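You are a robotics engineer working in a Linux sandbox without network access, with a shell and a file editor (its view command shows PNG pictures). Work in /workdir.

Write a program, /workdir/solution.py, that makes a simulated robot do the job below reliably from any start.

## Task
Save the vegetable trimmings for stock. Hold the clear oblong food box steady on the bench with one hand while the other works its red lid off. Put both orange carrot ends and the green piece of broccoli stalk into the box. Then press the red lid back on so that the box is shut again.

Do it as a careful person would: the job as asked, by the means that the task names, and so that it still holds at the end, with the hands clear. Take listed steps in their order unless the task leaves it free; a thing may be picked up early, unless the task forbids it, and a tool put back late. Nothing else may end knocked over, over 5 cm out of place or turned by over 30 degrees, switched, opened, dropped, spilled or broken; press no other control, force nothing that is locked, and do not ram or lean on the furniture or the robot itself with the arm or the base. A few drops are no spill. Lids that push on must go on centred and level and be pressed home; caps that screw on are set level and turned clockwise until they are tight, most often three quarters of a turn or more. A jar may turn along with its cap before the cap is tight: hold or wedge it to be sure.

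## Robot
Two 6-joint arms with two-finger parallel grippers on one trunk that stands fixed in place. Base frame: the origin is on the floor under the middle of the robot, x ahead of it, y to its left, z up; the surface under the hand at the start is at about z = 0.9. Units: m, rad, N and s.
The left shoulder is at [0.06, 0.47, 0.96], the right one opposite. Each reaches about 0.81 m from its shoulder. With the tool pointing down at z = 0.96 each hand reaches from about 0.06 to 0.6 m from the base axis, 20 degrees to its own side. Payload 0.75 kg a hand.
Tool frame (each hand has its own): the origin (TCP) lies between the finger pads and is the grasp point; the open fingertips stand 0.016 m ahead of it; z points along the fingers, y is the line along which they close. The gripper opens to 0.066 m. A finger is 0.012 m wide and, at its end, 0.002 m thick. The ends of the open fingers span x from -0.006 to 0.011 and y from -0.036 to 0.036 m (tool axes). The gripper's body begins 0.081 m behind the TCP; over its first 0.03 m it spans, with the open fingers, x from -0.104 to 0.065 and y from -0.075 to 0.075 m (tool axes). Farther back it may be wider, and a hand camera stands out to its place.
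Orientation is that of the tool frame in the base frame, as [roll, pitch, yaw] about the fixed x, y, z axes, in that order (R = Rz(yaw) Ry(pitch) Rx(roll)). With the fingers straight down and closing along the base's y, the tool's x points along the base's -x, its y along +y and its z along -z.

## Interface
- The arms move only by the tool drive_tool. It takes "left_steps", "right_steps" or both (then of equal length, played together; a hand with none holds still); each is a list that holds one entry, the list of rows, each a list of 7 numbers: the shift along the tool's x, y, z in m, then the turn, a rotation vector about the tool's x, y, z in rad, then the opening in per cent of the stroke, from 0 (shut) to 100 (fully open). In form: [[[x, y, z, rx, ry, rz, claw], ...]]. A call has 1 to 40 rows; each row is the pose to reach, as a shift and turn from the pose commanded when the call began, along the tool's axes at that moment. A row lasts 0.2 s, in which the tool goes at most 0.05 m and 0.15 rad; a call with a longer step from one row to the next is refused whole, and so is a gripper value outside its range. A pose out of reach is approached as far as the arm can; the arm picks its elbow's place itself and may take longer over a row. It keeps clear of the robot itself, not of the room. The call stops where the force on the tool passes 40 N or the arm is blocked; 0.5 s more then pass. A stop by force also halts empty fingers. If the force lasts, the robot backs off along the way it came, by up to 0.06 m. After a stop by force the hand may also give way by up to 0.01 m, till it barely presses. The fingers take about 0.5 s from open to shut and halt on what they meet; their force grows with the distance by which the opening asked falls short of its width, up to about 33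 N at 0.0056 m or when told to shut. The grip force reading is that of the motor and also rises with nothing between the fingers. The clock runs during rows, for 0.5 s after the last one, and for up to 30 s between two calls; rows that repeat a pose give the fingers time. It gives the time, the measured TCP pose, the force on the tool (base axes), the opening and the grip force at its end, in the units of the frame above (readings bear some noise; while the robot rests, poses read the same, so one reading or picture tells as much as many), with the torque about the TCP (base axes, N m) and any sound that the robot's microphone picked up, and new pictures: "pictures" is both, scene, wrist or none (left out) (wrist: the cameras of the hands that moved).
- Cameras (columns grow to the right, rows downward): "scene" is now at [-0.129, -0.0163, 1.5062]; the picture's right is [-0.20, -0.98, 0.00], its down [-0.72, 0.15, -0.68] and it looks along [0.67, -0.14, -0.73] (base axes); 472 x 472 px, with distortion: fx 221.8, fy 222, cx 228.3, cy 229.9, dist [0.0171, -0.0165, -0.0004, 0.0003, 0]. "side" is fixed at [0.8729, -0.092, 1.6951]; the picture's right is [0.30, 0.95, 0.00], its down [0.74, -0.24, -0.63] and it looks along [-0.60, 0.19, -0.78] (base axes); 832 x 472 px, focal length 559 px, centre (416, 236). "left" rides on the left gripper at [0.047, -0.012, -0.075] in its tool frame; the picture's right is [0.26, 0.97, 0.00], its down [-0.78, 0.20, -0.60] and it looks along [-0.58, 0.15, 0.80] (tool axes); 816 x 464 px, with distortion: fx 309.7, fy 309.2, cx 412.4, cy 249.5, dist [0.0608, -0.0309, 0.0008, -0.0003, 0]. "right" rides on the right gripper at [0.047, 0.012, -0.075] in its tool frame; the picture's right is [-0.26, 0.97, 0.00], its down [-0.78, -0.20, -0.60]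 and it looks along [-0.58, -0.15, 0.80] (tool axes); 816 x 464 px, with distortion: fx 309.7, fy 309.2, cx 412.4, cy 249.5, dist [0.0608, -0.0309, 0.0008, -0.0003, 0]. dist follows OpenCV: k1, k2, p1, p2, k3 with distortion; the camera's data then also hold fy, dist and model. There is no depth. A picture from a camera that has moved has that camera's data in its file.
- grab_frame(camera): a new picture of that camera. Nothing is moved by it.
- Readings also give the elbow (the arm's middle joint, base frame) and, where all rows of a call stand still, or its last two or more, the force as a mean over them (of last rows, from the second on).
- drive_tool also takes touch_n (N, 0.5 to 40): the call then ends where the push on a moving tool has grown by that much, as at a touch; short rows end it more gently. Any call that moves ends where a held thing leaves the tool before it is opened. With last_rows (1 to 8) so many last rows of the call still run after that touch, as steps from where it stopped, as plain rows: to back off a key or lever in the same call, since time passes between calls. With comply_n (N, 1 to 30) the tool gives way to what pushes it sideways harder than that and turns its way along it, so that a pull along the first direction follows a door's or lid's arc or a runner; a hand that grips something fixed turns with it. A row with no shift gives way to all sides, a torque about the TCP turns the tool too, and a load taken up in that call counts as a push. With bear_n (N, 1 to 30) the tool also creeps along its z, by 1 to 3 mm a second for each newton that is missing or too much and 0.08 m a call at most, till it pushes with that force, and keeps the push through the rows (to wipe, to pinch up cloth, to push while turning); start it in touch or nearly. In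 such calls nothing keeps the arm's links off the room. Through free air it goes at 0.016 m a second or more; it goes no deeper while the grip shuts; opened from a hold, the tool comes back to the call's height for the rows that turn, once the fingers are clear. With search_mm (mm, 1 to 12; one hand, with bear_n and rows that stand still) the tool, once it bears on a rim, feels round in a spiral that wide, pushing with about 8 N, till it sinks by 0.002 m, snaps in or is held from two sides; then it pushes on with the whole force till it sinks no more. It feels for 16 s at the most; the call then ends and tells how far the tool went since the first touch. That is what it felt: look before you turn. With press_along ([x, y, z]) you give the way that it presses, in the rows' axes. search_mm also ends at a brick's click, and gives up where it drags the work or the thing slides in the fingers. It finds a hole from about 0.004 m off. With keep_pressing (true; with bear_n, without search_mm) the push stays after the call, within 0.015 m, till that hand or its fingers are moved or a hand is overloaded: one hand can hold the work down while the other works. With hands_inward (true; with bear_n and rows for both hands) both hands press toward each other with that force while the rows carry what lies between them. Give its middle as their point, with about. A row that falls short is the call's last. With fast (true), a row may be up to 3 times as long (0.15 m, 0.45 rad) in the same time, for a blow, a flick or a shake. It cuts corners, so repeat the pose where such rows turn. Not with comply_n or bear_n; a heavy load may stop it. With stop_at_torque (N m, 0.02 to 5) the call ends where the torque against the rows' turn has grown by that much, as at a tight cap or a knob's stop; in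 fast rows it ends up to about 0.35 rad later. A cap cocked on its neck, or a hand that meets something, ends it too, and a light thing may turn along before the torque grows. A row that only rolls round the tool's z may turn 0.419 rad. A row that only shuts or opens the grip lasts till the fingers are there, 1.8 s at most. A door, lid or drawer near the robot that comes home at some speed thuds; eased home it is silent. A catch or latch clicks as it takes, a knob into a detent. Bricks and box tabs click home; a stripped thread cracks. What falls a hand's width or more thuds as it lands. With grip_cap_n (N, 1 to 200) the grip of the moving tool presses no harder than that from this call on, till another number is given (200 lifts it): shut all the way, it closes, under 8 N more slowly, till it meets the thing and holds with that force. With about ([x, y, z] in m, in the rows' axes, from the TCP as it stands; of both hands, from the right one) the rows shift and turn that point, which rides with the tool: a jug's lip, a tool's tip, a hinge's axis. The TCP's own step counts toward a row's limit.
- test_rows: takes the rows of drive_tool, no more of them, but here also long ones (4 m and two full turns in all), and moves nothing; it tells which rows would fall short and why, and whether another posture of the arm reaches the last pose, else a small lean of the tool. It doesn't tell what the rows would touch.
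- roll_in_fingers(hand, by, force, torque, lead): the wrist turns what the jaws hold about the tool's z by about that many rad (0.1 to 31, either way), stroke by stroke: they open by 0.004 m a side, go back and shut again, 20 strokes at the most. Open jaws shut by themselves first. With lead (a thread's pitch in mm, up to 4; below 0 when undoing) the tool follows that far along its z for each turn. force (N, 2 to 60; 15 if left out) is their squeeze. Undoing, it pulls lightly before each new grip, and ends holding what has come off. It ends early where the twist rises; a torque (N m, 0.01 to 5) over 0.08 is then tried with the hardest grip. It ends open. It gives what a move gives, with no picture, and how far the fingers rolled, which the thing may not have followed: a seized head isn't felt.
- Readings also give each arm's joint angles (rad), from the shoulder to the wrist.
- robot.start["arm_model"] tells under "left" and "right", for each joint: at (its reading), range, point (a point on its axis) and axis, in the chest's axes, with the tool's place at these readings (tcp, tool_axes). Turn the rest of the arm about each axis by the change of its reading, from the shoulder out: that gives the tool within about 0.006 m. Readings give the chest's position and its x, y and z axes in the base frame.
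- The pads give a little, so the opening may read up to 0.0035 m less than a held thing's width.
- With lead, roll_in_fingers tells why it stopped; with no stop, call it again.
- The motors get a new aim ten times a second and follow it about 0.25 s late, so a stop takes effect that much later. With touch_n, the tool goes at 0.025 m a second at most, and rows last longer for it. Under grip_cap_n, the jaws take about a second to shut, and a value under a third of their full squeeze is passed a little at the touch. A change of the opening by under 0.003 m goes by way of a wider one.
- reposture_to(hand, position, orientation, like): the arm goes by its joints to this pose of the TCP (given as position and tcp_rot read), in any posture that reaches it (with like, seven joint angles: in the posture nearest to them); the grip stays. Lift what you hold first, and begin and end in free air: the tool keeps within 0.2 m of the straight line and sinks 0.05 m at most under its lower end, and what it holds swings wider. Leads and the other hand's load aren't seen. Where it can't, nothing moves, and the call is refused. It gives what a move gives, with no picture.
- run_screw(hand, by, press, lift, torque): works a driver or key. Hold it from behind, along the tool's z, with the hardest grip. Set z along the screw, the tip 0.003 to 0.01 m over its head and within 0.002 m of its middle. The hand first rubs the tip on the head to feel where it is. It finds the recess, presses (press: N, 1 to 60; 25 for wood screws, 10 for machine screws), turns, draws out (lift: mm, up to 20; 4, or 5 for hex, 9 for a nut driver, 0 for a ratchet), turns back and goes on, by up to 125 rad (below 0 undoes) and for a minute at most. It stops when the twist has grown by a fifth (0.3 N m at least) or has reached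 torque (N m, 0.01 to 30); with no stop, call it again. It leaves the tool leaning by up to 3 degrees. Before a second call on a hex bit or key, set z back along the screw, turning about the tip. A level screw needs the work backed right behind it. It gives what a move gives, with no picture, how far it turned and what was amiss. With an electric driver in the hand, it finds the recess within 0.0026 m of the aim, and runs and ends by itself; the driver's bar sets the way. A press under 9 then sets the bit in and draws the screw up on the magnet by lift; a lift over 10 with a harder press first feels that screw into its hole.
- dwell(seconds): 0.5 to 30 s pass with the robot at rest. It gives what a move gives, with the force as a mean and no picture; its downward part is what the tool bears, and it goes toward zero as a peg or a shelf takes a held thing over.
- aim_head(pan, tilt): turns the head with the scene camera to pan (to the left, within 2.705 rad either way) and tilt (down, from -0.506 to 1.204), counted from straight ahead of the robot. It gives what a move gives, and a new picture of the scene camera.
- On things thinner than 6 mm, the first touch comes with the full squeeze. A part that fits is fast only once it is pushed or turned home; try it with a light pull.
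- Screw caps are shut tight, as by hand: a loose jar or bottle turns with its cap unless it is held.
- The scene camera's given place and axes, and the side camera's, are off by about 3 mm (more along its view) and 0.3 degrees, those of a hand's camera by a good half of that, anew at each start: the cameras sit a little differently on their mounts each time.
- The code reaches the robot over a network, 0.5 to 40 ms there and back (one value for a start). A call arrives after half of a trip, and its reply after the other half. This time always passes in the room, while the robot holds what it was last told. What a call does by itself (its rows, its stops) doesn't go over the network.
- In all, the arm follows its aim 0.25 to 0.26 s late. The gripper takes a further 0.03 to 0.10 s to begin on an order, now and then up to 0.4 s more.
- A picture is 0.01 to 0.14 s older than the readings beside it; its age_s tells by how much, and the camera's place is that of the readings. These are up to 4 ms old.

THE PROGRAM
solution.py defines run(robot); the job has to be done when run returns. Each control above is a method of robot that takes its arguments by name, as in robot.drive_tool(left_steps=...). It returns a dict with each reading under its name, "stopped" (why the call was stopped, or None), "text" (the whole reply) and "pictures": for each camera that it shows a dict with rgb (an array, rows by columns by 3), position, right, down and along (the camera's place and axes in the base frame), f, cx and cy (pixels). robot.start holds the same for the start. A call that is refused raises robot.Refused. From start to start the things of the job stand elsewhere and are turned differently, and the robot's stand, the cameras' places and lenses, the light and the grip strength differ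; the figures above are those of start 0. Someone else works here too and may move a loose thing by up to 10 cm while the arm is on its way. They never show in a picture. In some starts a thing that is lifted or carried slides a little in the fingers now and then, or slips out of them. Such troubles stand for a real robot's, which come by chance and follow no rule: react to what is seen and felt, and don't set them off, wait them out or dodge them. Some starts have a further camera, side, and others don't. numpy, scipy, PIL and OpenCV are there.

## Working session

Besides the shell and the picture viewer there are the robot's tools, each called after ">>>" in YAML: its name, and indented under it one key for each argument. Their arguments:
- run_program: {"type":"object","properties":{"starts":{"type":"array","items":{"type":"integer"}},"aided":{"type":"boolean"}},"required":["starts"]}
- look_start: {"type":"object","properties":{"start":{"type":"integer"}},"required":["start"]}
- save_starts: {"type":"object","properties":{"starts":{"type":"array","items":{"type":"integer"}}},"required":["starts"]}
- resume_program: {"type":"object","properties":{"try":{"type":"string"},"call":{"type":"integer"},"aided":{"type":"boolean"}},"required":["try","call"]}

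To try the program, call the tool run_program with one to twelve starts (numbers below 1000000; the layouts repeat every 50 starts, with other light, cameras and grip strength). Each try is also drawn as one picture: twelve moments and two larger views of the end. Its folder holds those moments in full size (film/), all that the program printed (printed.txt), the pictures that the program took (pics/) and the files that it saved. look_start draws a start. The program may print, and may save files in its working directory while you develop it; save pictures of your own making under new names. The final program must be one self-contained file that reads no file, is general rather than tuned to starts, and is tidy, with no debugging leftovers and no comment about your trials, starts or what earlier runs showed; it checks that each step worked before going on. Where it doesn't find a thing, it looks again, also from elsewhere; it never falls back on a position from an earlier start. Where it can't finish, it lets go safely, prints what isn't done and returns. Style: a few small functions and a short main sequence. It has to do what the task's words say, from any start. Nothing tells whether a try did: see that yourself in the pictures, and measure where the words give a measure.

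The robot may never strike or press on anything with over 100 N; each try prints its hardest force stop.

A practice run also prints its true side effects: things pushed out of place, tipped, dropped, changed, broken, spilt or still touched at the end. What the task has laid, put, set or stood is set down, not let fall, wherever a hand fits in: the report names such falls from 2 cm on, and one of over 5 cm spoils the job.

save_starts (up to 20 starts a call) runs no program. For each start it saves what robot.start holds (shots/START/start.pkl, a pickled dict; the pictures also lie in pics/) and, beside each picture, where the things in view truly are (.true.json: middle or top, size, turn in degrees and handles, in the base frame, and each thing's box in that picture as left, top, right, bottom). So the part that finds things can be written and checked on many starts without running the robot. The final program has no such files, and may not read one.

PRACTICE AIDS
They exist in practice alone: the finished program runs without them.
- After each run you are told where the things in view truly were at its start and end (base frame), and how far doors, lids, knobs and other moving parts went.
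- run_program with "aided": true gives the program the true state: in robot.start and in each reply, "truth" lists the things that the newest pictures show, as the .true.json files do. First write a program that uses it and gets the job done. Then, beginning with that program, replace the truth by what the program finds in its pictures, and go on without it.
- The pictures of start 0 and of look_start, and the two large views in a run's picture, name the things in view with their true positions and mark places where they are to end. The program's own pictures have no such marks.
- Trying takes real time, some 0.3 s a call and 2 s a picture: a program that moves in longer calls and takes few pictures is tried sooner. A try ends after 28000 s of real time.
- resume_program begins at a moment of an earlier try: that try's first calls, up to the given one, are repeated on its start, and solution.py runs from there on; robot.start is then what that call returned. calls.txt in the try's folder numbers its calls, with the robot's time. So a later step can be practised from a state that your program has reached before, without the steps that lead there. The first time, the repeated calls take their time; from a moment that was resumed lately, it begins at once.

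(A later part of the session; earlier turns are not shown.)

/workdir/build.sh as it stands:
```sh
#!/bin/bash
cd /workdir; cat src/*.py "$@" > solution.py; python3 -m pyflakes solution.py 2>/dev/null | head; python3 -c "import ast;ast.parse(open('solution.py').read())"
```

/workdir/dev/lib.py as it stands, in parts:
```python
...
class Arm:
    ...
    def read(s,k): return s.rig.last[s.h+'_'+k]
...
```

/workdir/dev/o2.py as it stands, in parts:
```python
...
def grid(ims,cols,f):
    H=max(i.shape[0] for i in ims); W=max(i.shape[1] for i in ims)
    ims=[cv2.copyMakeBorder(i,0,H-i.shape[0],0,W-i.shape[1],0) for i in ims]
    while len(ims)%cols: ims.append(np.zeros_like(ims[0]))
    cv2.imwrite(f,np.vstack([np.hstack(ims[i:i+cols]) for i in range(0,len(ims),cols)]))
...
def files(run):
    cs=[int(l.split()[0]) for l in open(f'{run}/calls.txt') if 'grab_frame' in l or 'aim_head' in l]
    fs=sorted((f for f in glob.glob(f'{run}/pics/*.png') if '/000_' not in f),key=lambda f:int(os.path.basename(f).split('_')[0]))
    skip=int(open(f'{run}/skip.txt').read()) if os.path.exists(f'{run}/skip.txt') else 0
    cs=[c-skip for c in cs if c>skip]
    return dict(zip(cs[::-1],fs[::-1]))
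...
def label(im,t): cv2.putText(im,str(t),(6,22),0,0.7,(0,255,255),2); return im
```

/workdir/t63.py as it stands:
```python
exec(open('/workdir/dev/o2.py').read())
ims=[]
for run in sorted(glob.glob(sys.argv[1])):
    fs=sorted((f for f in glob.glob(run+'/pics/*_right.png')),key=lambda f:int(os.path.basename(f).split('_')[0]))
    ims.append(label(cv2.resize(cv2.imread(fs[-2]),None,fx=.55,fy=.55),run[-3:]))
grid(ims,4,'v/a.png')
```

```bash
cd /workdir; grep -lE "(shut_box|open_box): (a move.*held thing left|the lid has slipped)" runs/*/printed.txt | while read f; do grep -q "injected" $f || echo -n "$(dirname $f | cut -c6-):$(grep -cE "(shut_box|open_box): (a move.*held thing left|the lid has slipped)" $f):$(grep -c "Not done" $f)  "; done; echo; for r in 042_start119 043_start176 058_start44; do echo == $r; cut -c1-130 runs/$r/printed.txt | uniq -c | head -12; done; ls runs | wc -l; ls runs/076_start13/*.pkl; grep -n "" runs/076_start13/calls.txt | sed -n 88,100p
```

```text
035_start9:1:0  041_start73:1:0  046_start69:1:0  054_start266:1:0  056_start307:1:0  056_start318:2:0  057_start214:1:0  057_start369:1:0  058_start44:1:1  071_start438:1:0  071_start442:1:0  072_start507:2:1  072_start514:1:0  
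== 042_start119
      1 open_box: injected slip
      5 open_box: the lid is not where it should be
      1 Not done: take the lid off, put the trimmings in, press the lid on
== 043_start176
      3 fill_box: injected slip
      3 fill_box: the broccoli stalk is not where it was
      1 Not done: put the trimmings in, press the lid on
== 058_start44
      1 shut_box: a move was stopped in row 3 (right hand): the held thing left the tool; the commanded pose is now the measured one
      1 shut_box: the lid is not where it should be
      4 shut_box: the fingers have missed the lid's rim
      1 shut_box: the lid has been moved
      1 shut_box: the fingers have missed the lid's rim
      1 Not done: press the lid on
251
runs/076_start13/moves.pkl
runs/076_start13/state_fill_box_94.pkl
runs/076_start13/state_find_box_0.pkl
runs/076_start13/state_open_box_20.pkl
runs/076_start13/state_shut_box_94.pkl
runs/076_start13/views.pkl
88:88 139.0 s drive_tool
89:89 141.0 s drive_tool
90:90 142.6 s drive_tool
91:91 146.7 s drive_tool
92:92 146.8 s grab_frame
93:93 149.3 s drive_tool
94:94 149.3 s grab_frame
95:95 151.8 s drive_tool
96:96 151.8 s grab_frame
97:97 154.3 s drive_tool
98:98 154.4 s grab_frame
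99:99 157.0 s drive_tool
100:100 157.0 s grab_frame
```

```bash
cd /workdir; ./build.sh; cmp solution.py solution_075.py && echo same; ls runs | grep -c "start7[0-9][0-9]"; grep -n "#" solution.py | grep -v "\-\-\-\-" | sed 's/.*# /# /'
```

```text
same
0
# heights over the bench: the open box's rim,
# the lid's top on the box,
# and the lid's top on the bench
# fingertips this high take a load over the box
# the fingertips, seen from the TCP
# the least saturation; chroma at its most vivid
# two that touch
# an edge's direction, without its sign
# the readings of the six joints that move
# joints, then shoulder
# a straight elbow reads false forces, a straight wrist jerks
# refuge: where its load can be let go
# where the box stood at first
# trimmings in the box, where one may hide another
# in the lid's frame
# a new place counts once it has been seen again from right above
# the jaws open this much wider than what they take
# rolled, a camera hangs low
# the lid may cover a part of it
# the corner of the lid's skirt that goes over the rim first
# its place over the rim's corner in mm; how far the lid's right end and back edge are raised
# the left tab comes down beside the box,
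# meets it and lets the right tab down;
# then the front skirt does the same
# A loose lid stands on its tabs. The inner finger tips it till its skirt meets the bench; the hand leans with it.
# the lid hides the box from the hand's camera
# fingers that have lost their load get time to shut
# a way that is blocked is not tried twicegrep: warning: stray \ before -
grep: warning: stray \ before -
grep: warning: stray \ before -
```

>>> run_program:
  starts: [700,701,703,709,716,719,722,730,738,742,746,748]
  aided: false

```text
start 700: the program ran to its end; ended at 296 s after 211 calls; force stops 0; side effects: none; picture: runs/077_start700/film.png
truly, at the start (base frame, m): food box middle [0.36, -0.142, 0.93], turned -90.0 degrees; carrot end middle [0.446, -0.118, 0.908], turned -151.0 degrees; broccoli stalk middle [0.321, 0.084, 0.909], turned -32.0 degrees; carrot end middle [0.54, -0.091, 0.908], turned 0.0 degrees; lid middle [0.36, -0.142, 0.959], turned -90.0 degrees; worn scouring pad middle [0.6, 0.5, 0.905]; sponge middle [0.585, 0.298, 0.916]; coffee mug middle [0.58, -0.431, 0.947], turned 110.0 degrees
truly, at the end (base frame, m): food box middle [0.371, -0.147, 0.93], turned -89.0 degrees; carrot end middle [0.367, -0.108, 0.912], turned -152.0 degrees; broccoli stalk middle [0.363, -0.151, 0.913], turned -89.0 degrees; carrot end middle [0.359, -0.196, 0.912], turned -45.0 degrees; coffee mug middle [0.58, -0.431, 0.947], turned 110.0 degrees; lid middle [0.371, -0.147, 0.959], turned -90.0 degrees; worn scouring pad middle [0.6, 0.5, 0.905]; sponge middle [0.585, 0.298, 0.916]
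truly, parts that move: dial turns from 0 (shut) to 355 (open) degrees: 0 at the start, 0 to 0 on the way, 0 at the end; top drawer slides from 0 (shut) to 420 (open) mm: 0 at the start, 0 to 0 on the way, 0 at the end; left cupboard door turns from 0 (shut) to 95 (open) degrees: 0 at the start, 0 to 0 on the way, 0 at the end; middle drawer slides from 0 (shut) to 420 (open) mm: 0 at the start, 0 to 0 on the way, 0 at the end
The trimmings are in the box and the box is shut.

start 701: the program ran to its end; ended at 292 s after 205 calls; force stops 0; side effects: none; picture: runs/077_start701/film.png
truly, at the start (base frame, m): food box middle [0.31, -0.2, 0.93], turned -90.0 degrees; carrot end middle [0.437, -0.19, 0.908], turned 178.0 degrees; broccoli stalk middle [0.283, -0.029, 0.909], turned 50.0 degrees; carrot end middle [0.371, 0.084, 0.908], turned 56.0 degrees; lid middle [0.31, -0.2, 0.959], turned -90.0 degrees; worn scouring pad middle [0.55, 0.45, 0.905]; coffee mug middle [0.53, -0.49, 0.947], turned 110.0 degrees; sponge middle [0.535, 0.24, 0.916]
truly, at the end (base frame, m): food box middle [0.316, -0.212, 0.93], turned -90.0 degrees; carrot end middle [0.314, -0.177, 0.912], turned 133.0 degrees; broccoli stalk middle [0.308, -0.211, 0.913], turned 2.0 degrees; carrot end middle [0.302, -0.249, 0.912], turned -7.0 degrees; lid middle [0.316, -0.212, 0.959], turned -89.0 degrees; coffee mug middle [0.53, -0.49, 0.947], turned 110.0 degrees; worn scouring pad middle [0.55, 0.45, 0.905]; sponge middle [0.535, 0.24, 0.916]; saucepan lid middle [0.682, -0.51, 1.015], turned 115.0 degrees; saucepan middle [0.647, -0.435, 0.949], turned 115.0 degrees
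truly, parts that move: dial turns from 0 (shut) to 355 (open) degrees: 0 at the start, 0 to 0 on the way, 0 at the end; top drawer slides from 0 (shut) to 420 (open) mm: 0 at the start, 0 to 0 on the way, 0 at the end; left cupboard door turns from 0 (shut) to 95 (open) degrees: 0 at the start, 0 to 0 on the way, 0 at the end; middle drawer slides from 0 (shut) to 420 (open) mm: 0 at the start, 0 to 0 on the way, 0 at the end
The trimmings are in the box and the box is shut.

start 703: the program ran to its end; ended at 410 s after 279 calls; force stops 0; side effects: none; picture: runs/077_start703/film.png
truly, at the start (base frame, m): food box middle [0.31, -0.129, 0.93], turned -90.0 degrees; carrot end middle [0.347, 0.041, 0.908], turned -99.0 degrees; broccoli stalk middle [0.371, 0.127, 0.909], turned 137.0 degrees; carrot end middle [0.456, 0.108, 0.908], turned 74.0 degrees; lid middle [0.31, -0.129, 0.959], turned -90.0 degrees; sponge middle [0.535, 0.311, 0.916]; dirty plate middle [0.625, 0.091, 0.912], turned -90.0 degrees
truly, at the end (base frame, m): food box middle [0.319, -0.14, 0.93], turned -88.0 degrees; carrot end middle [0.301, -0.1, 0.912], turned -148.0 degrees; broccoli stalk middle [0.307, -0.139, 0.913], turned 93.0 degrees; carrot end middle [0.31, -0.182, 0.912], turned 1.0 degrees; coffee mug middle [0.53, -0.419, 0.947], turned 110.0 degrees; worn scouring pad middle [0.55, 0.45, 0.905]; lid middle [0.319, -0.14, 0.959], turned -88.0 degrees; sponge middle [0.535, 0.311, 0.916]; saucepan lid middle [0.682, -0.439, 1.015], turned 115.0 degrees; saucepan middle [0.647, -0.364, 0.949], turned 115.0 degrees
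truly, parts that move: dial turns from 0 (shut) to 355 (open) degrees: 0 at the start, 0 to 0 on the way, 0 at the end; top drawer slides from 0 (shut) to 420 (open) mm: 0 at the start, 0 to 0 on the way, 0 at the end; left cupboard door turns from 0 (shut) to 95 (open) degrees: 0 at the start, 0 to 0 on the way, 0 at the end; middle drawer slides from 0 (shut) to 420 (open) mm: 0 at the start, 0 to 0 on the way, 0 at the end
open_box: the carrot end is not where it was
The trimmings are in the box and the box is shut.

start 709: the program ran to its end; ended at 488 s after 321 calls; force stops 0; side effects: none; picture: runs/077_start709/film.png
truly, at the start (base frame, m): food box middle [0.31, -0.191, 0.93], turned -90.0 degrees; carrot end middle [0.379, -0.023, 0.908], turned -155.0 degrees; broccoli stalk middle [0.382, 0.077, 0.909], turned 66.0 degrees; carrot end middle [0.324, -0.006, 0.908], turned -117.0 degrees; lid middle [0.31, -0.191, 0.959], turned -90.0 degrees; worn scouring pad middle [0.55, 0.45, 0.905]; sponge middle [0.535, 0.249, 0.916]; coffee mug middle [0.53, -0.481, 0.947], turned 110.0 degrees
truly, at the end (base frame, m): food box middle [0.319, -0.201, 0.93], turned -89.0 degrees; carrot end middle [0.31, -0.164, 0.912], turned 163.0 degrees; broccoli stalk middle [0.31, -0.202, 0.913], turned 0.0 degrees; carrot end middle [0.32, -0.236, 0.912], turned 28.0 degrees; lid middle [0.319, -0.201, 0.959], turned -89.0 degrees; coffee mug middle [0.53, -0.481, 0.947], turned 110.0 degrees; worn scouring pad middle [0.55, 0.45, 0.905]; sponge middle [0.535, 0.249, 0.916]; saucepan lid middle [0.682, -0.502, 1.015], turned 115.0 degrees; saucepan middle [0.647, -0.427, 0.949], turned 115.0 degrees
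truly, parts that move: dial turns from 0 (shut) to 355 (open) degrees: 0 at the start, 0 to 0 on the way, 0 at the end; top drawer slides from 0 (shut) to 420 (open) mm: 0 at the start, 0 to 0 on the way, 0 at the end; middle drawer slides from 0 (shut) to 420 (open) mm: 0 at the start, 0 to 0 on the way, 0 at the end; left cupboard door turns from 0 (shut) to 95 (open) degrees: 0 at the start, 0 to 0 on the way, 0 at the end
open_box: a move was stopped in row 2 (right hand): the held thing left the tool; the commanded pose is now the measured one
open_box: the lid has not come off
The trimmings are in the box and the box is shut.

start 716: the program ran to its end; ended at 318 s after 212 calls; force stops 0; side effects: none; picture: runs/077_start716/film.png
truly, at the start (base frame, m): food box middle [0.31, -0.09, 0.93], turned -90.0 degrees; carrot end middle [0.527, -0.05, 0.908], turned -134.0 degrees; broccoli stalk middle [0.292, 0.128, 0.909], turned 31.0 degrees; carrot end middle [0.456, 0.05, 0.908], turned 12.0 degrees; lid middle [0.31, -0.09, 0.959], turned -90.0 degrees; coffee mug middle [0.53, -0.38, 0.947], turned 110.0 degrees; sponge middle [0.535, 0.35, 0.916]; dirty plate middle [0.625, 0.13, 0.912], turned -90.0 degrees
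truly, at the end (base frame, m): food box middle [0.314, -0.105, 0.93], turned -88.0 degrees; carrot end middle [0.305, -0.141, 0.912], turned 179.0 degrees; broccoli stalk middle [0.314, -0.104, 0.913], turned -177.0 degrees; carrot end middle [0.301, -0.07, 0.912], turned -42.0 degrees; coffee mug middle [0.53, -0.38, 0.947], turned 110.0 degrees; sponge middle [0.535, 0.35, 0.916]; worn scouring pad middle [0.55, 0.55, 0.905]; lid middle [0.314, -0.105, 0.959], turned -88.0 degrees; saucepan lid middle [0.682, -0.4, 1.015], turned 115.0 degrees; sauce plate middle [0.615, -0.625, 0.914], turned -90.0 degrees; top drawer middle [0.393, 0.362, 0.741], slid to 0.0 (shut 0.0, open 0.42)
truly, parts that move: top drawer slides from 0 (shut) to 420 (open) mm: 0 at the start, 0 to 0 on the way, 0 at the end; dial turns from 0 (shut) to 355 (open) degrees: 0 at the start, 0 to 0 on the way, 0 at the end; left cupboard door turns from 0 (shut) to 95 (open) degrees: 0 at the start, 0 to 0 on the way, 0 at the end; middle drawer slides from 0 (shut) to 420 (open) mm: 0 at the start, 0 to 0 on the way, 0 at the end
The trimmings are in the box and the box is shut.

start 719: the program ran to its end; ended at 296 s after 209 calls; force stops 0; side effects: none; picture: runs/077_start719/film.png
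truly, at the start (base frame, m): food box middle [0.31, -0.196, 0.93], turned -90.0 degrees; carrot end middle [0.477, -0.189, 0.908], turned 64.0 degrees; broccoli stalk middle [0.288, 0.075, 0.909], turned 69.0 degrees; carrot end middle [0.42, 0.027, 0.908], turned -162.0 degrees; lid middle [0.31, -0.196, 0.959], turned -90.0 degrees; worn scouring pad middle [0.55, 0.45, 0.905]; sponge middle [0.535, 0.244, 0.916]; coffee mug middle [0.53, -0.486, 0.947], turned 110.0 degrees
truly, at the end (base frame, m): food box middle [0.324, -0.21, 0.93], turned -91.0 degrees; carrot end middle [0.321, -0.172, 0.912], turned 34.0 degrees; broccoli stalk middle [0.315, -0.21, 0.913], turned 3.0 degrees; carrot end middle [0.312, -0.246, 0.912], turned 134.0 degrees; lid middle [0.324, -0.21, 0.959], turned -91.0 degrees; coffee mug middle [0.53, -0.486, 0.947], turned 110.0 degrees; worn scouring pad middle [0.55, 0.45, 0.905]; sponge middle [0.535, 0.244, 0.916]; saucepan lid middle [0.682, -0.506, 1.015], turned 115.0 degrees; saucepan middle [0.647, -0.431, 0.949], turned 115.0 degrees
truly, parts that move: dial turns from 0 (shut) to 355 (open) degrees: 0 at the start, 0 to 0 on the way, 0 at the end; top drawer slides from 0 (shut) to 420 (open) mm: 0 at the start, 0 to 0 on the way, 0 at the end; left cupboard door turns from 0 (shut) to 95 (open) degrees: 0 at the start, 0 to 0 on the way, 0 at the end; middle drawer slides from 0 (shut) to 420 (open) mm: 0 at the start, 0 to 0 on the way, 0 at the end
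The trimmings are in the box and the box is shut.

start 722: the program ran to its end; ended at 335 s after 231 calls; force stops 0; side effects: none; picture: runs/077_start722/film.png
truly, at the start (base frame, m): food box middle [0.31, -0.181, 0.93], turned -90.0 degrees; carrot end middle [0.498, -0.132, 0.908], turned 149.0 degrees; broccoli stalk middle [0.271, 0.048, 0.909], turned -125.0 degrees; carrot end middle [0.4, -0.019, 0.908], turned 118.0 degrees; lid middle [0.31, -0.181, 0.959], turned -90.0 degrees; worn scouring pad middle [0.55, 0.45, 0.905]; coffee mug middle [0.53, -0.471, 0.947], turned 110.0 degrees; sponge middle [0.535, 0.259, 0.916]
truly, at the end (base frame, m): food box middle [0.317, -0.192, 0.93], turned -89.0 degrees; carrot end middle [0.311, -0.154, 0.912], turned 121.0 degrees; broccoli stalk middle [0.31, -0.191, 0.913], turned -177.0 degrees; carrot end middle [0.307, -0.228, 0.912], turned 92.0 degrees; coffee mug middle [0.53, -0.471, 0.947], turned 110.0 degrees; lid middle [0.317, -0.192, 0.959], turned -89.0 degrees; worn scouring pad middle [0.55, 0.45, 0.905]; sponge middle [0.535, 0.259, 0.916]; saucepan lid middle [0.682, -0.491, 1.015], turned 115.0 degrees; saucepan middle [0.647, -0.416, 0.949], turned 115.0 degrees
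truly, parts that move: dial turns from 0 (shut) to 355 (open) degrees: 0 at the start, 0 to 0 on the way, 0 at the end; top drawer slides from 0 (shut) to 420 (open) mm: 0 at the start, 0 to 0 on the way, 0 at the end; left cupboard door turns from 0 (shut) to 95 (open) degrees: 0 at the start, 0 to 0 on the way, 0 at the end; middle drawer slides from 0 (shut) to 420 (open) mm: 0 at the start, 0 to 0 on the way, 0 at the end
The trimmings are in the box and the box is shut.

start 730: the program ran to its end; ended at 297 s after 207 calls; force stops 0; side effects: none; picture: runs/077_start730/film.png
truly, at the start (base frame, m): food box middle [0.31, -0.186, 0.93], turned -90.0 degrees; carrot end middle [0.406, -0.059, 0.908], turned 127.0 degrees; broccoli stalk middle [0.273, 0.072, 0.909], turned 71.0 degrees; carrot end middle [0.402, 0.057, 0.908], turned -48.0 degrees; lid middle [0.31, -0.186, 0.959], turned -90.0 degrees; worn scouring pad middle [0.55, 0.45, 0.905]; sponge middle [0.535, 0.254, 0.916]; coffee mug middle [0.53, -0.476, 0.947], turned 110.0 degrees
truly, at the end (base frame, m): food box middle [0.317, -0.196, 0.93], turned -90.0 degrees; carrot end middle [0.31, -0.159, 0.912], turned 82.0 degrees; broccoli stalk middle [0.31, -0.195, 0.913], turned 0.0 degrees; carrot end middle [0.305, -0.231, 0.912], turned -112.0 degrees; coffee mug middle [0.53, -0.476, 0.947], turned 110.0 degrees; lid middle [0.317, -0.196, 0.959], turned -90.0 degrees; worn scouring pad middle [0.55, 0.45, 0.905]; sponge middle [0.535, 0.254, 0.916]; saucepan lid middle [0.682, -0.497, 1.015], turned 115.0 degrees; saucepan middle [0.647, -0.422, 0.949], turned 115.0 degrees
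truly, parts that move: dial turns from 0 (shut) to 355 (open) degrees: 0 at the start, 0 to 0 on the way, 0 at the end; top drawer slides from 0 (shut) to 420 (open) mm: 0 at the start, 0 to 0 on the way, 0 at the end; left cupboard door turns from 0 (shut) to 95 (open) degrees: 0 at the start, 0 to 0 on the way, 0 at the end; middle drawer slides from 0 (shut) to 420 (open) mm: 0 at the start, 0 to 0 on the way, 0 at the end
The trimmings are in the box and the box is shut.

start 738: the program ran to its end; ended at 351 s after 254 calls; force stops 0; side effects: none; picture: runs/077_start738/film.png
truly, at the start (base frame, m): food box middle [0.31, -0.158, 0.93], turned -90.0 degrees; carrot end middle [0.452, -0.076, 0.908], turned -126.0 degrees; broccoli stalk middle [0.407, -0.136, 0.909], turned 144.0 degrees; carrot end middle [0.386, 0.01, 0.908], turned 33.0 degrees; lid middle [0.31, -0.158, 0.959], turned -90.0 degrees; worn scouring pad middle [0.55, 0.5, 0.905]; sponge middle [0.535, 0.282, 0.916]; coffee mug middle [0.53, -0.448, 0.947], turned 110.0 degrees
truly, at the end (base frame, m): food box middle [0.317, -0.168, 0.93], turned -89.0 degrees; carrot end middle [0.312, -0.131, 0.912], turned -5.0 degrees; broccoli stalk middle [0.314, -0.169, 0.913], turned -179.0 degrees; carrot end middle [0.306, -0.206, 0.912], turned 2.0 degrees; coffee mug middle [0.53, -0.448, 0.947], turned 110.0 degrees; lid middle [0.317, -0.168, 0.959], turned -89.0 degrees; worn scouring pad middle [0.55, 0.5, 0.905]; sponge middle [0.535, 0.282, 0.916]; saucepan lid middle [0.682, -0.469, 1.015], turned 115.0 degrees; saucepan middle [0.647, -0.394, 0.949], turned 115.0 degrees
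truly, parts that move: dial turns from 0 (shut) to 355 (open) degrees: 0 at the start, 0 to 0 on the way, 0 at the end; top drawer slides from 0 (shut) to 420 (open) mm: 0 at the start, 0 to 0 on the way, 0 at the end; left cupboard door turns from 0 (shut) to 95 (open) degrees: 0 at the start, 0 to 0 on the way, 0 at the end
The trimmings are in the box and the box is shut.

start 742: the program ran to its end; ended at 381 s after 257 calls; force stops 0; side effects: none; picture: runs/077_start742/film.png
truly, at the start (base frame, m): food box middle [0.31, -0.141, 0.93], turned -90.0 degrees; carrot end middle [0.434, -0.116, 0.908], turned 129.0 degrees; broccoli stalk middle [0.32, -0.018, 0.909], turned -22.0 degrees; carrot end middle [0.349, 0.125, 0.908], turned -88.0 degrees; lid middle [0.31, -0.141, 0.959], turned -90.0 degrees; coffee mug middle [0.53, -0.431, 0.947], turned 110.0 degrees; sponge middle [0.535, 0.299, 0.916]; dirty plate middle [0.625, 0.079, 0.912], turned -90.0 degrees
truly, at the end (base frame, m): food box middle [0.328, -0.151, 0.93], turned -93.0 degrees; carrot end middle [0.326, -0.114, 0.912], turned 141.0 degrees; broccoli stalk middle [0.324, -0.15, 0.913], turned 177.0 degrees; carrot end middle [0.315, -0.188, 0.912], turned -155.0 degrees; coffee mug middle [0.53, -0.431, 0.947], turned 110.0 degrees; worn scouring pad middle [0.55, 0.5, 0.905]; lid middle [0.328, -0.151, 0.959], turned -93.0 degrees; sponge middle [0.535, 0.299, 0.916]; saucepan lid middle [0.682, -0.452, 1.015], turned 115.0 degrees; saucepan middle [0.647, -0.377, 0.949], turned 115.0 degrees
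truly, parts that move: dial turns from 0 (shut) to 355 (open) degrees: 0 at the start, 0 to 0 on the way, 0 at the end; top drawer slides from 0 (shut) to 420 (open) mm: 0 at the start, 0 to 0 on the way, 0 at the end; left cupboard door turns from 0 (shut) to 95 (open) degrees: 0 at the start, 0 to 0 on the way, 0 at the end
open_box: a move was stopped in row 1 (right hand): the held thing left the tool; the commanded pose is now the measured one
The trimmings are in the box and the box is shut.

start 746: the program ran to its end; ended at 338 s after 230 calls; force stops 0; side effects: none; picture: runs/077_start746/film.png
truly, at the start (base frame, m): food box middle [0.36, -0.174, 0.93], turned -90.0 degrees; carrot end middle [0.468, -0.125, 0.908], turned -38.0 degrees; broccoli stalk middle [0.401, 0.087, 0.909], turned -12.0 degrees; carrot end middle [0.386, -0.025, 0.908], turned 58.0 degrees; lid middle [0.36, -0.174, 0.959], turned -90.0 degrees; worn scouring pad middle [0.6, 0.45, 0.905]; sponge middle [0.585, 0.266, 0.916]; coffee mug middle [0.58, -0.464, 0.947], turned 110.0 degrees
truly, at the end (base frame, m): food box middle [0.367, -0.185, 0.93], turned -91.0 degrees; carrot end middle [0.365, -0.146, 0.912], turned 145.0 degrees; broccoli stalk middle [0.356, -0.185, 0.913], turned -91.0 degrees; carrot end middle [0.359, -0.223, 0.912], turned 43.0 degrees; lid middle [0.367, -0.185, 0.959], turned -91.0 degrees; coffee mug middle [0.58, -0.464, 0.947], turned 110.0 degrees; worn scouring pad middle [0.6, 0.45, 0.905]; sponge middle [0.585, 0.266, 0.916]
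truly, parts that move: dial turns from 0 (shut) to 355 (open) degrees: 0 at the start, 0 to 0 on the way, 0 at the end; top drawer slides from 0 (shut) to 420 (open) mm: 0 at the start, 0 to 0 on the way, 0 at the end; middle drawer slides from 0 (shut) to 420 (open) mm: 0 at the start, 0 to 0 on the way, 0 at the end; left cupboard door turns from 0 (shut) to 95 (open) degrees: 0 at the start, 0 to 0 on the way, 0 at the end
The trimmings are in the box and the box is shut.

start 748: the program ran to its end; ended at 314 s after 217 calls; force stops 0; side effects: none; picture: runs/077_start748/film.png
truly, at the start (base frame, m): food box middle [0.31, -0.259, 0.93], turned -90.0 degrees; carrot end middle [0.53, -0.271, 0.908], turned -91.0 degrees; broccoli stalk middle [0.448, -0.211, 0.909], turned 118.0 degrees; carrot end middle [0.391, -0.082, 0.908], turned 133.0 degrees; coffee mug middle [0.53, -0.549, 0.947], turned 110.0 degrees; lid middle [0.31, -0.259, 0.959], turned -90.0 degrees; worn scouring pad middle [0.55, 0.4, 0.905]; saucepan lid middle [0.682, -0.569, 1.015], turned 115.0 degrees; saucepan middle [0.647, -0.494, 0.949], turned 115.0 degrees; plastic tumbler middle [0.715, -0.379, 0.946], turned -90.0 degrees; sponge middle [0.535, 0.181, 0.916]
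truly, at the end (base frame, m): food box middle [0.318, -0.267, 0.93], turned -90.0 degrees; carrot end middle [0.316, -0.302, 0.912], turned -120.0 degrees; broccoli stalk middle [0.316, -0.268, 0.913], turned 0.0 degrees; carrot end middle [0.314, -0.233, 0.912], turned 73.0 degrees; lid middle [0.318, -0.267, 0.959], turned -90.0 degrees; coffee mug middle [0.53, -0.549, 0.947], turned 110.0 degrees; worn scouring pad middle [0.55, 0.4, 0.905]; saucepan lid middle [0.682, -0.569, 1.015], turned 115.0 degrees
truly, parts that move: dial turns from 0 (shut) to 355 (open) degrees: 0 at the start, 0 to 0 on the way, 0 at the end; top drawer slides from 0 (shut) to 420 (open) mm: 0 at the start, 0 to 0 on the way, 0 at the end; left cupboard door turns from 0 (shut) to 95 (open) degrees: 0 at the start, 0 to 0 on the way, 0 at the end
The trimmings are in the box and the box is shut.
```

```bash
cd /workdir; cat > t64.py <<'E'
exec(open('/workdir/dev/o2.py').read())
ims=[]
for run in ('runs/077_start709','runs/077_start742'):
    F=files(run); cs=sorted(c for c in F if F[c].endswith('_scene.png'))
    for c in cs[1:9]:
        im=cv2.imread(F[c])[120:300,110:380]
        ims.append(label(cv2.resize(im,None,fx=1.7,fy=1.7,interpolation=cv2.INTER_CUBIC),f'{run[-3:]} call {c}'))
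grid(ims,4,'v/b.png')
E
python3 t64.py; python3 t63.py 'runs/077_*'; cmp solution.py runs/077_start748/solution.py && echo "solution.py is the tested file"
```

```text
solution.py is the tested file
```

View /workdir/v/b.png

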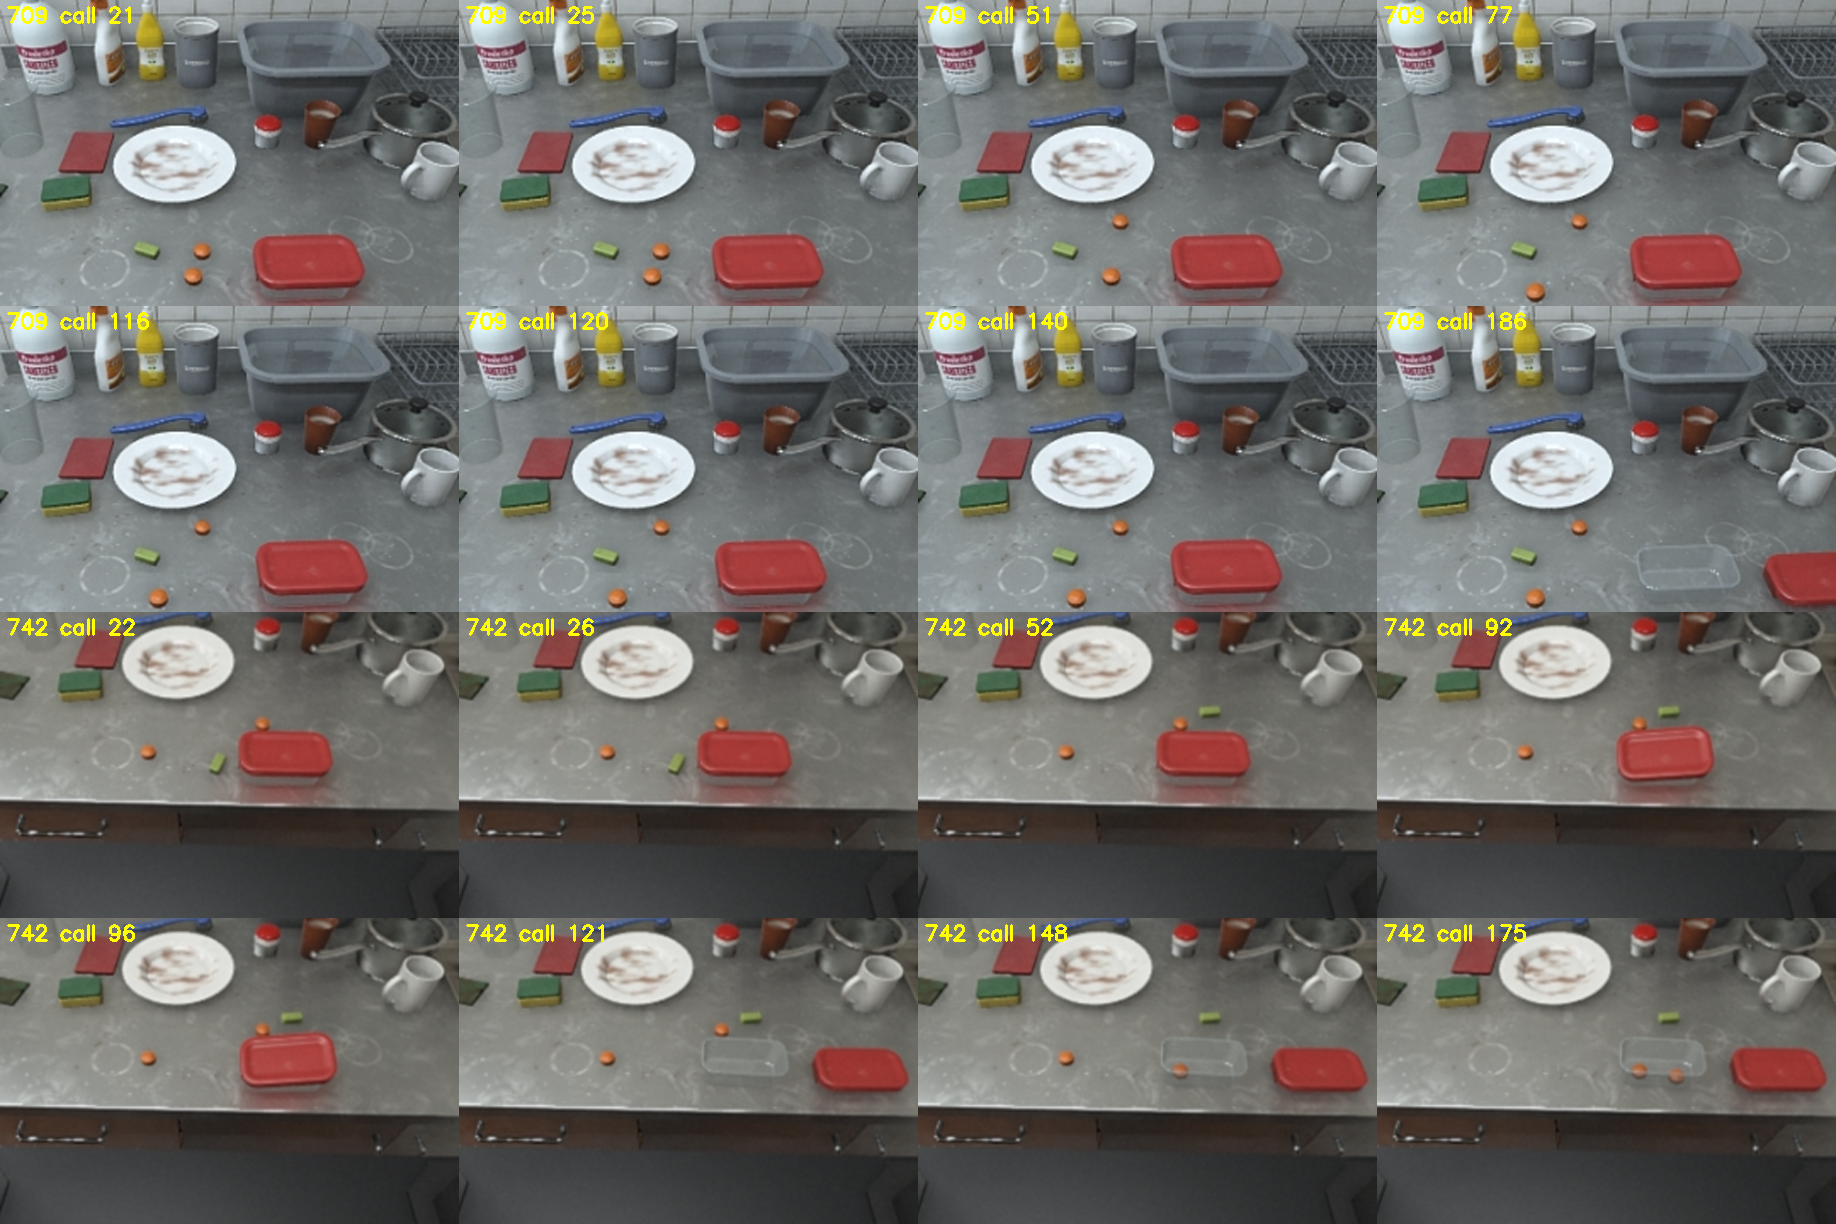

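View /workdir/v/a.png

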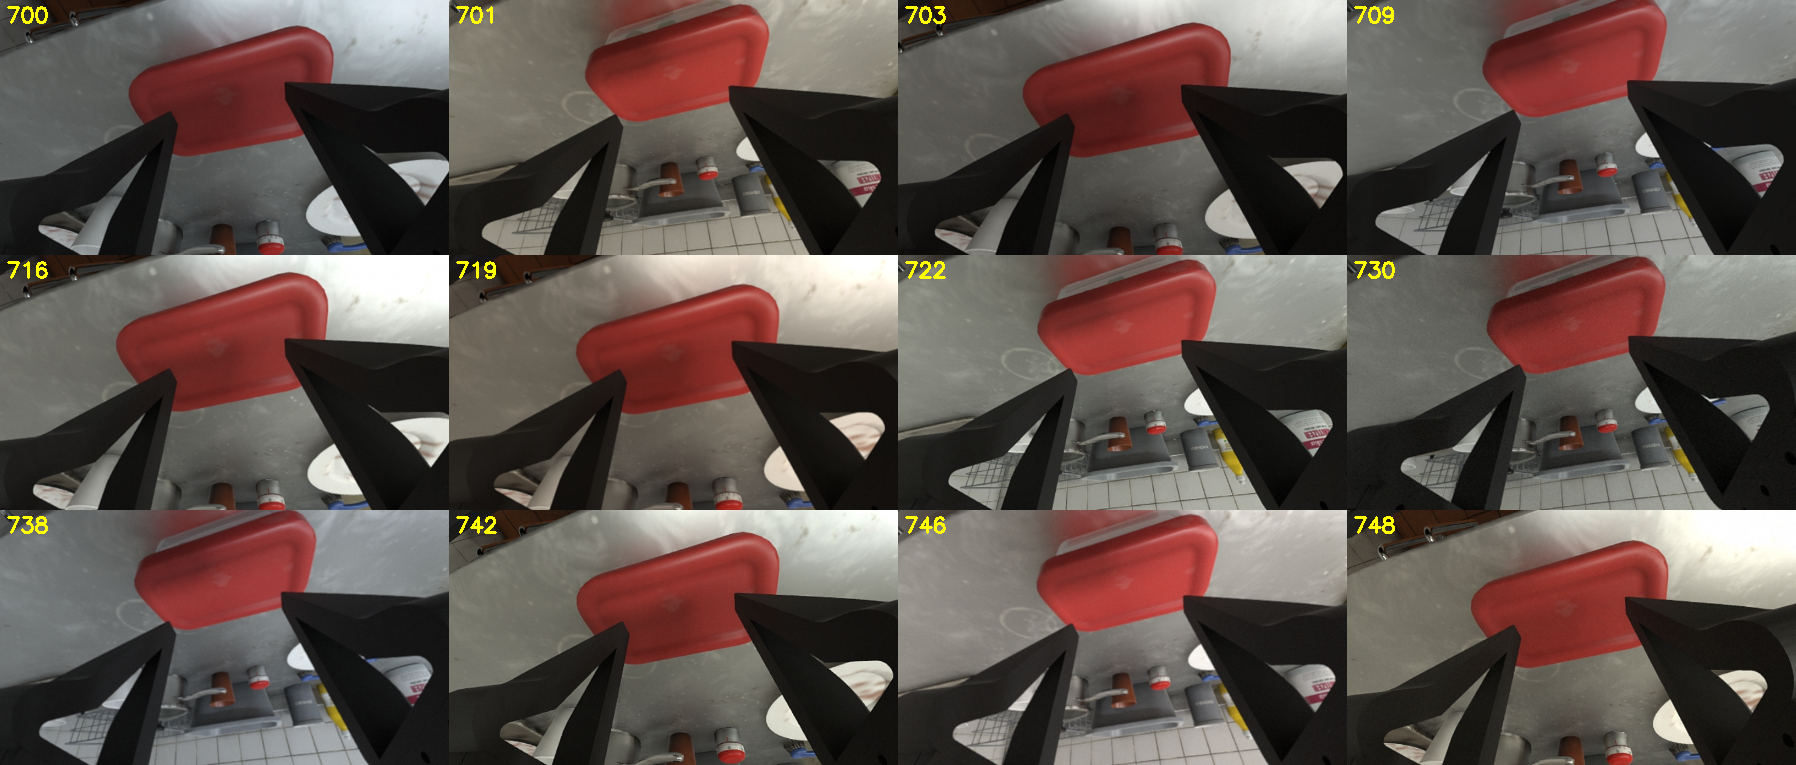

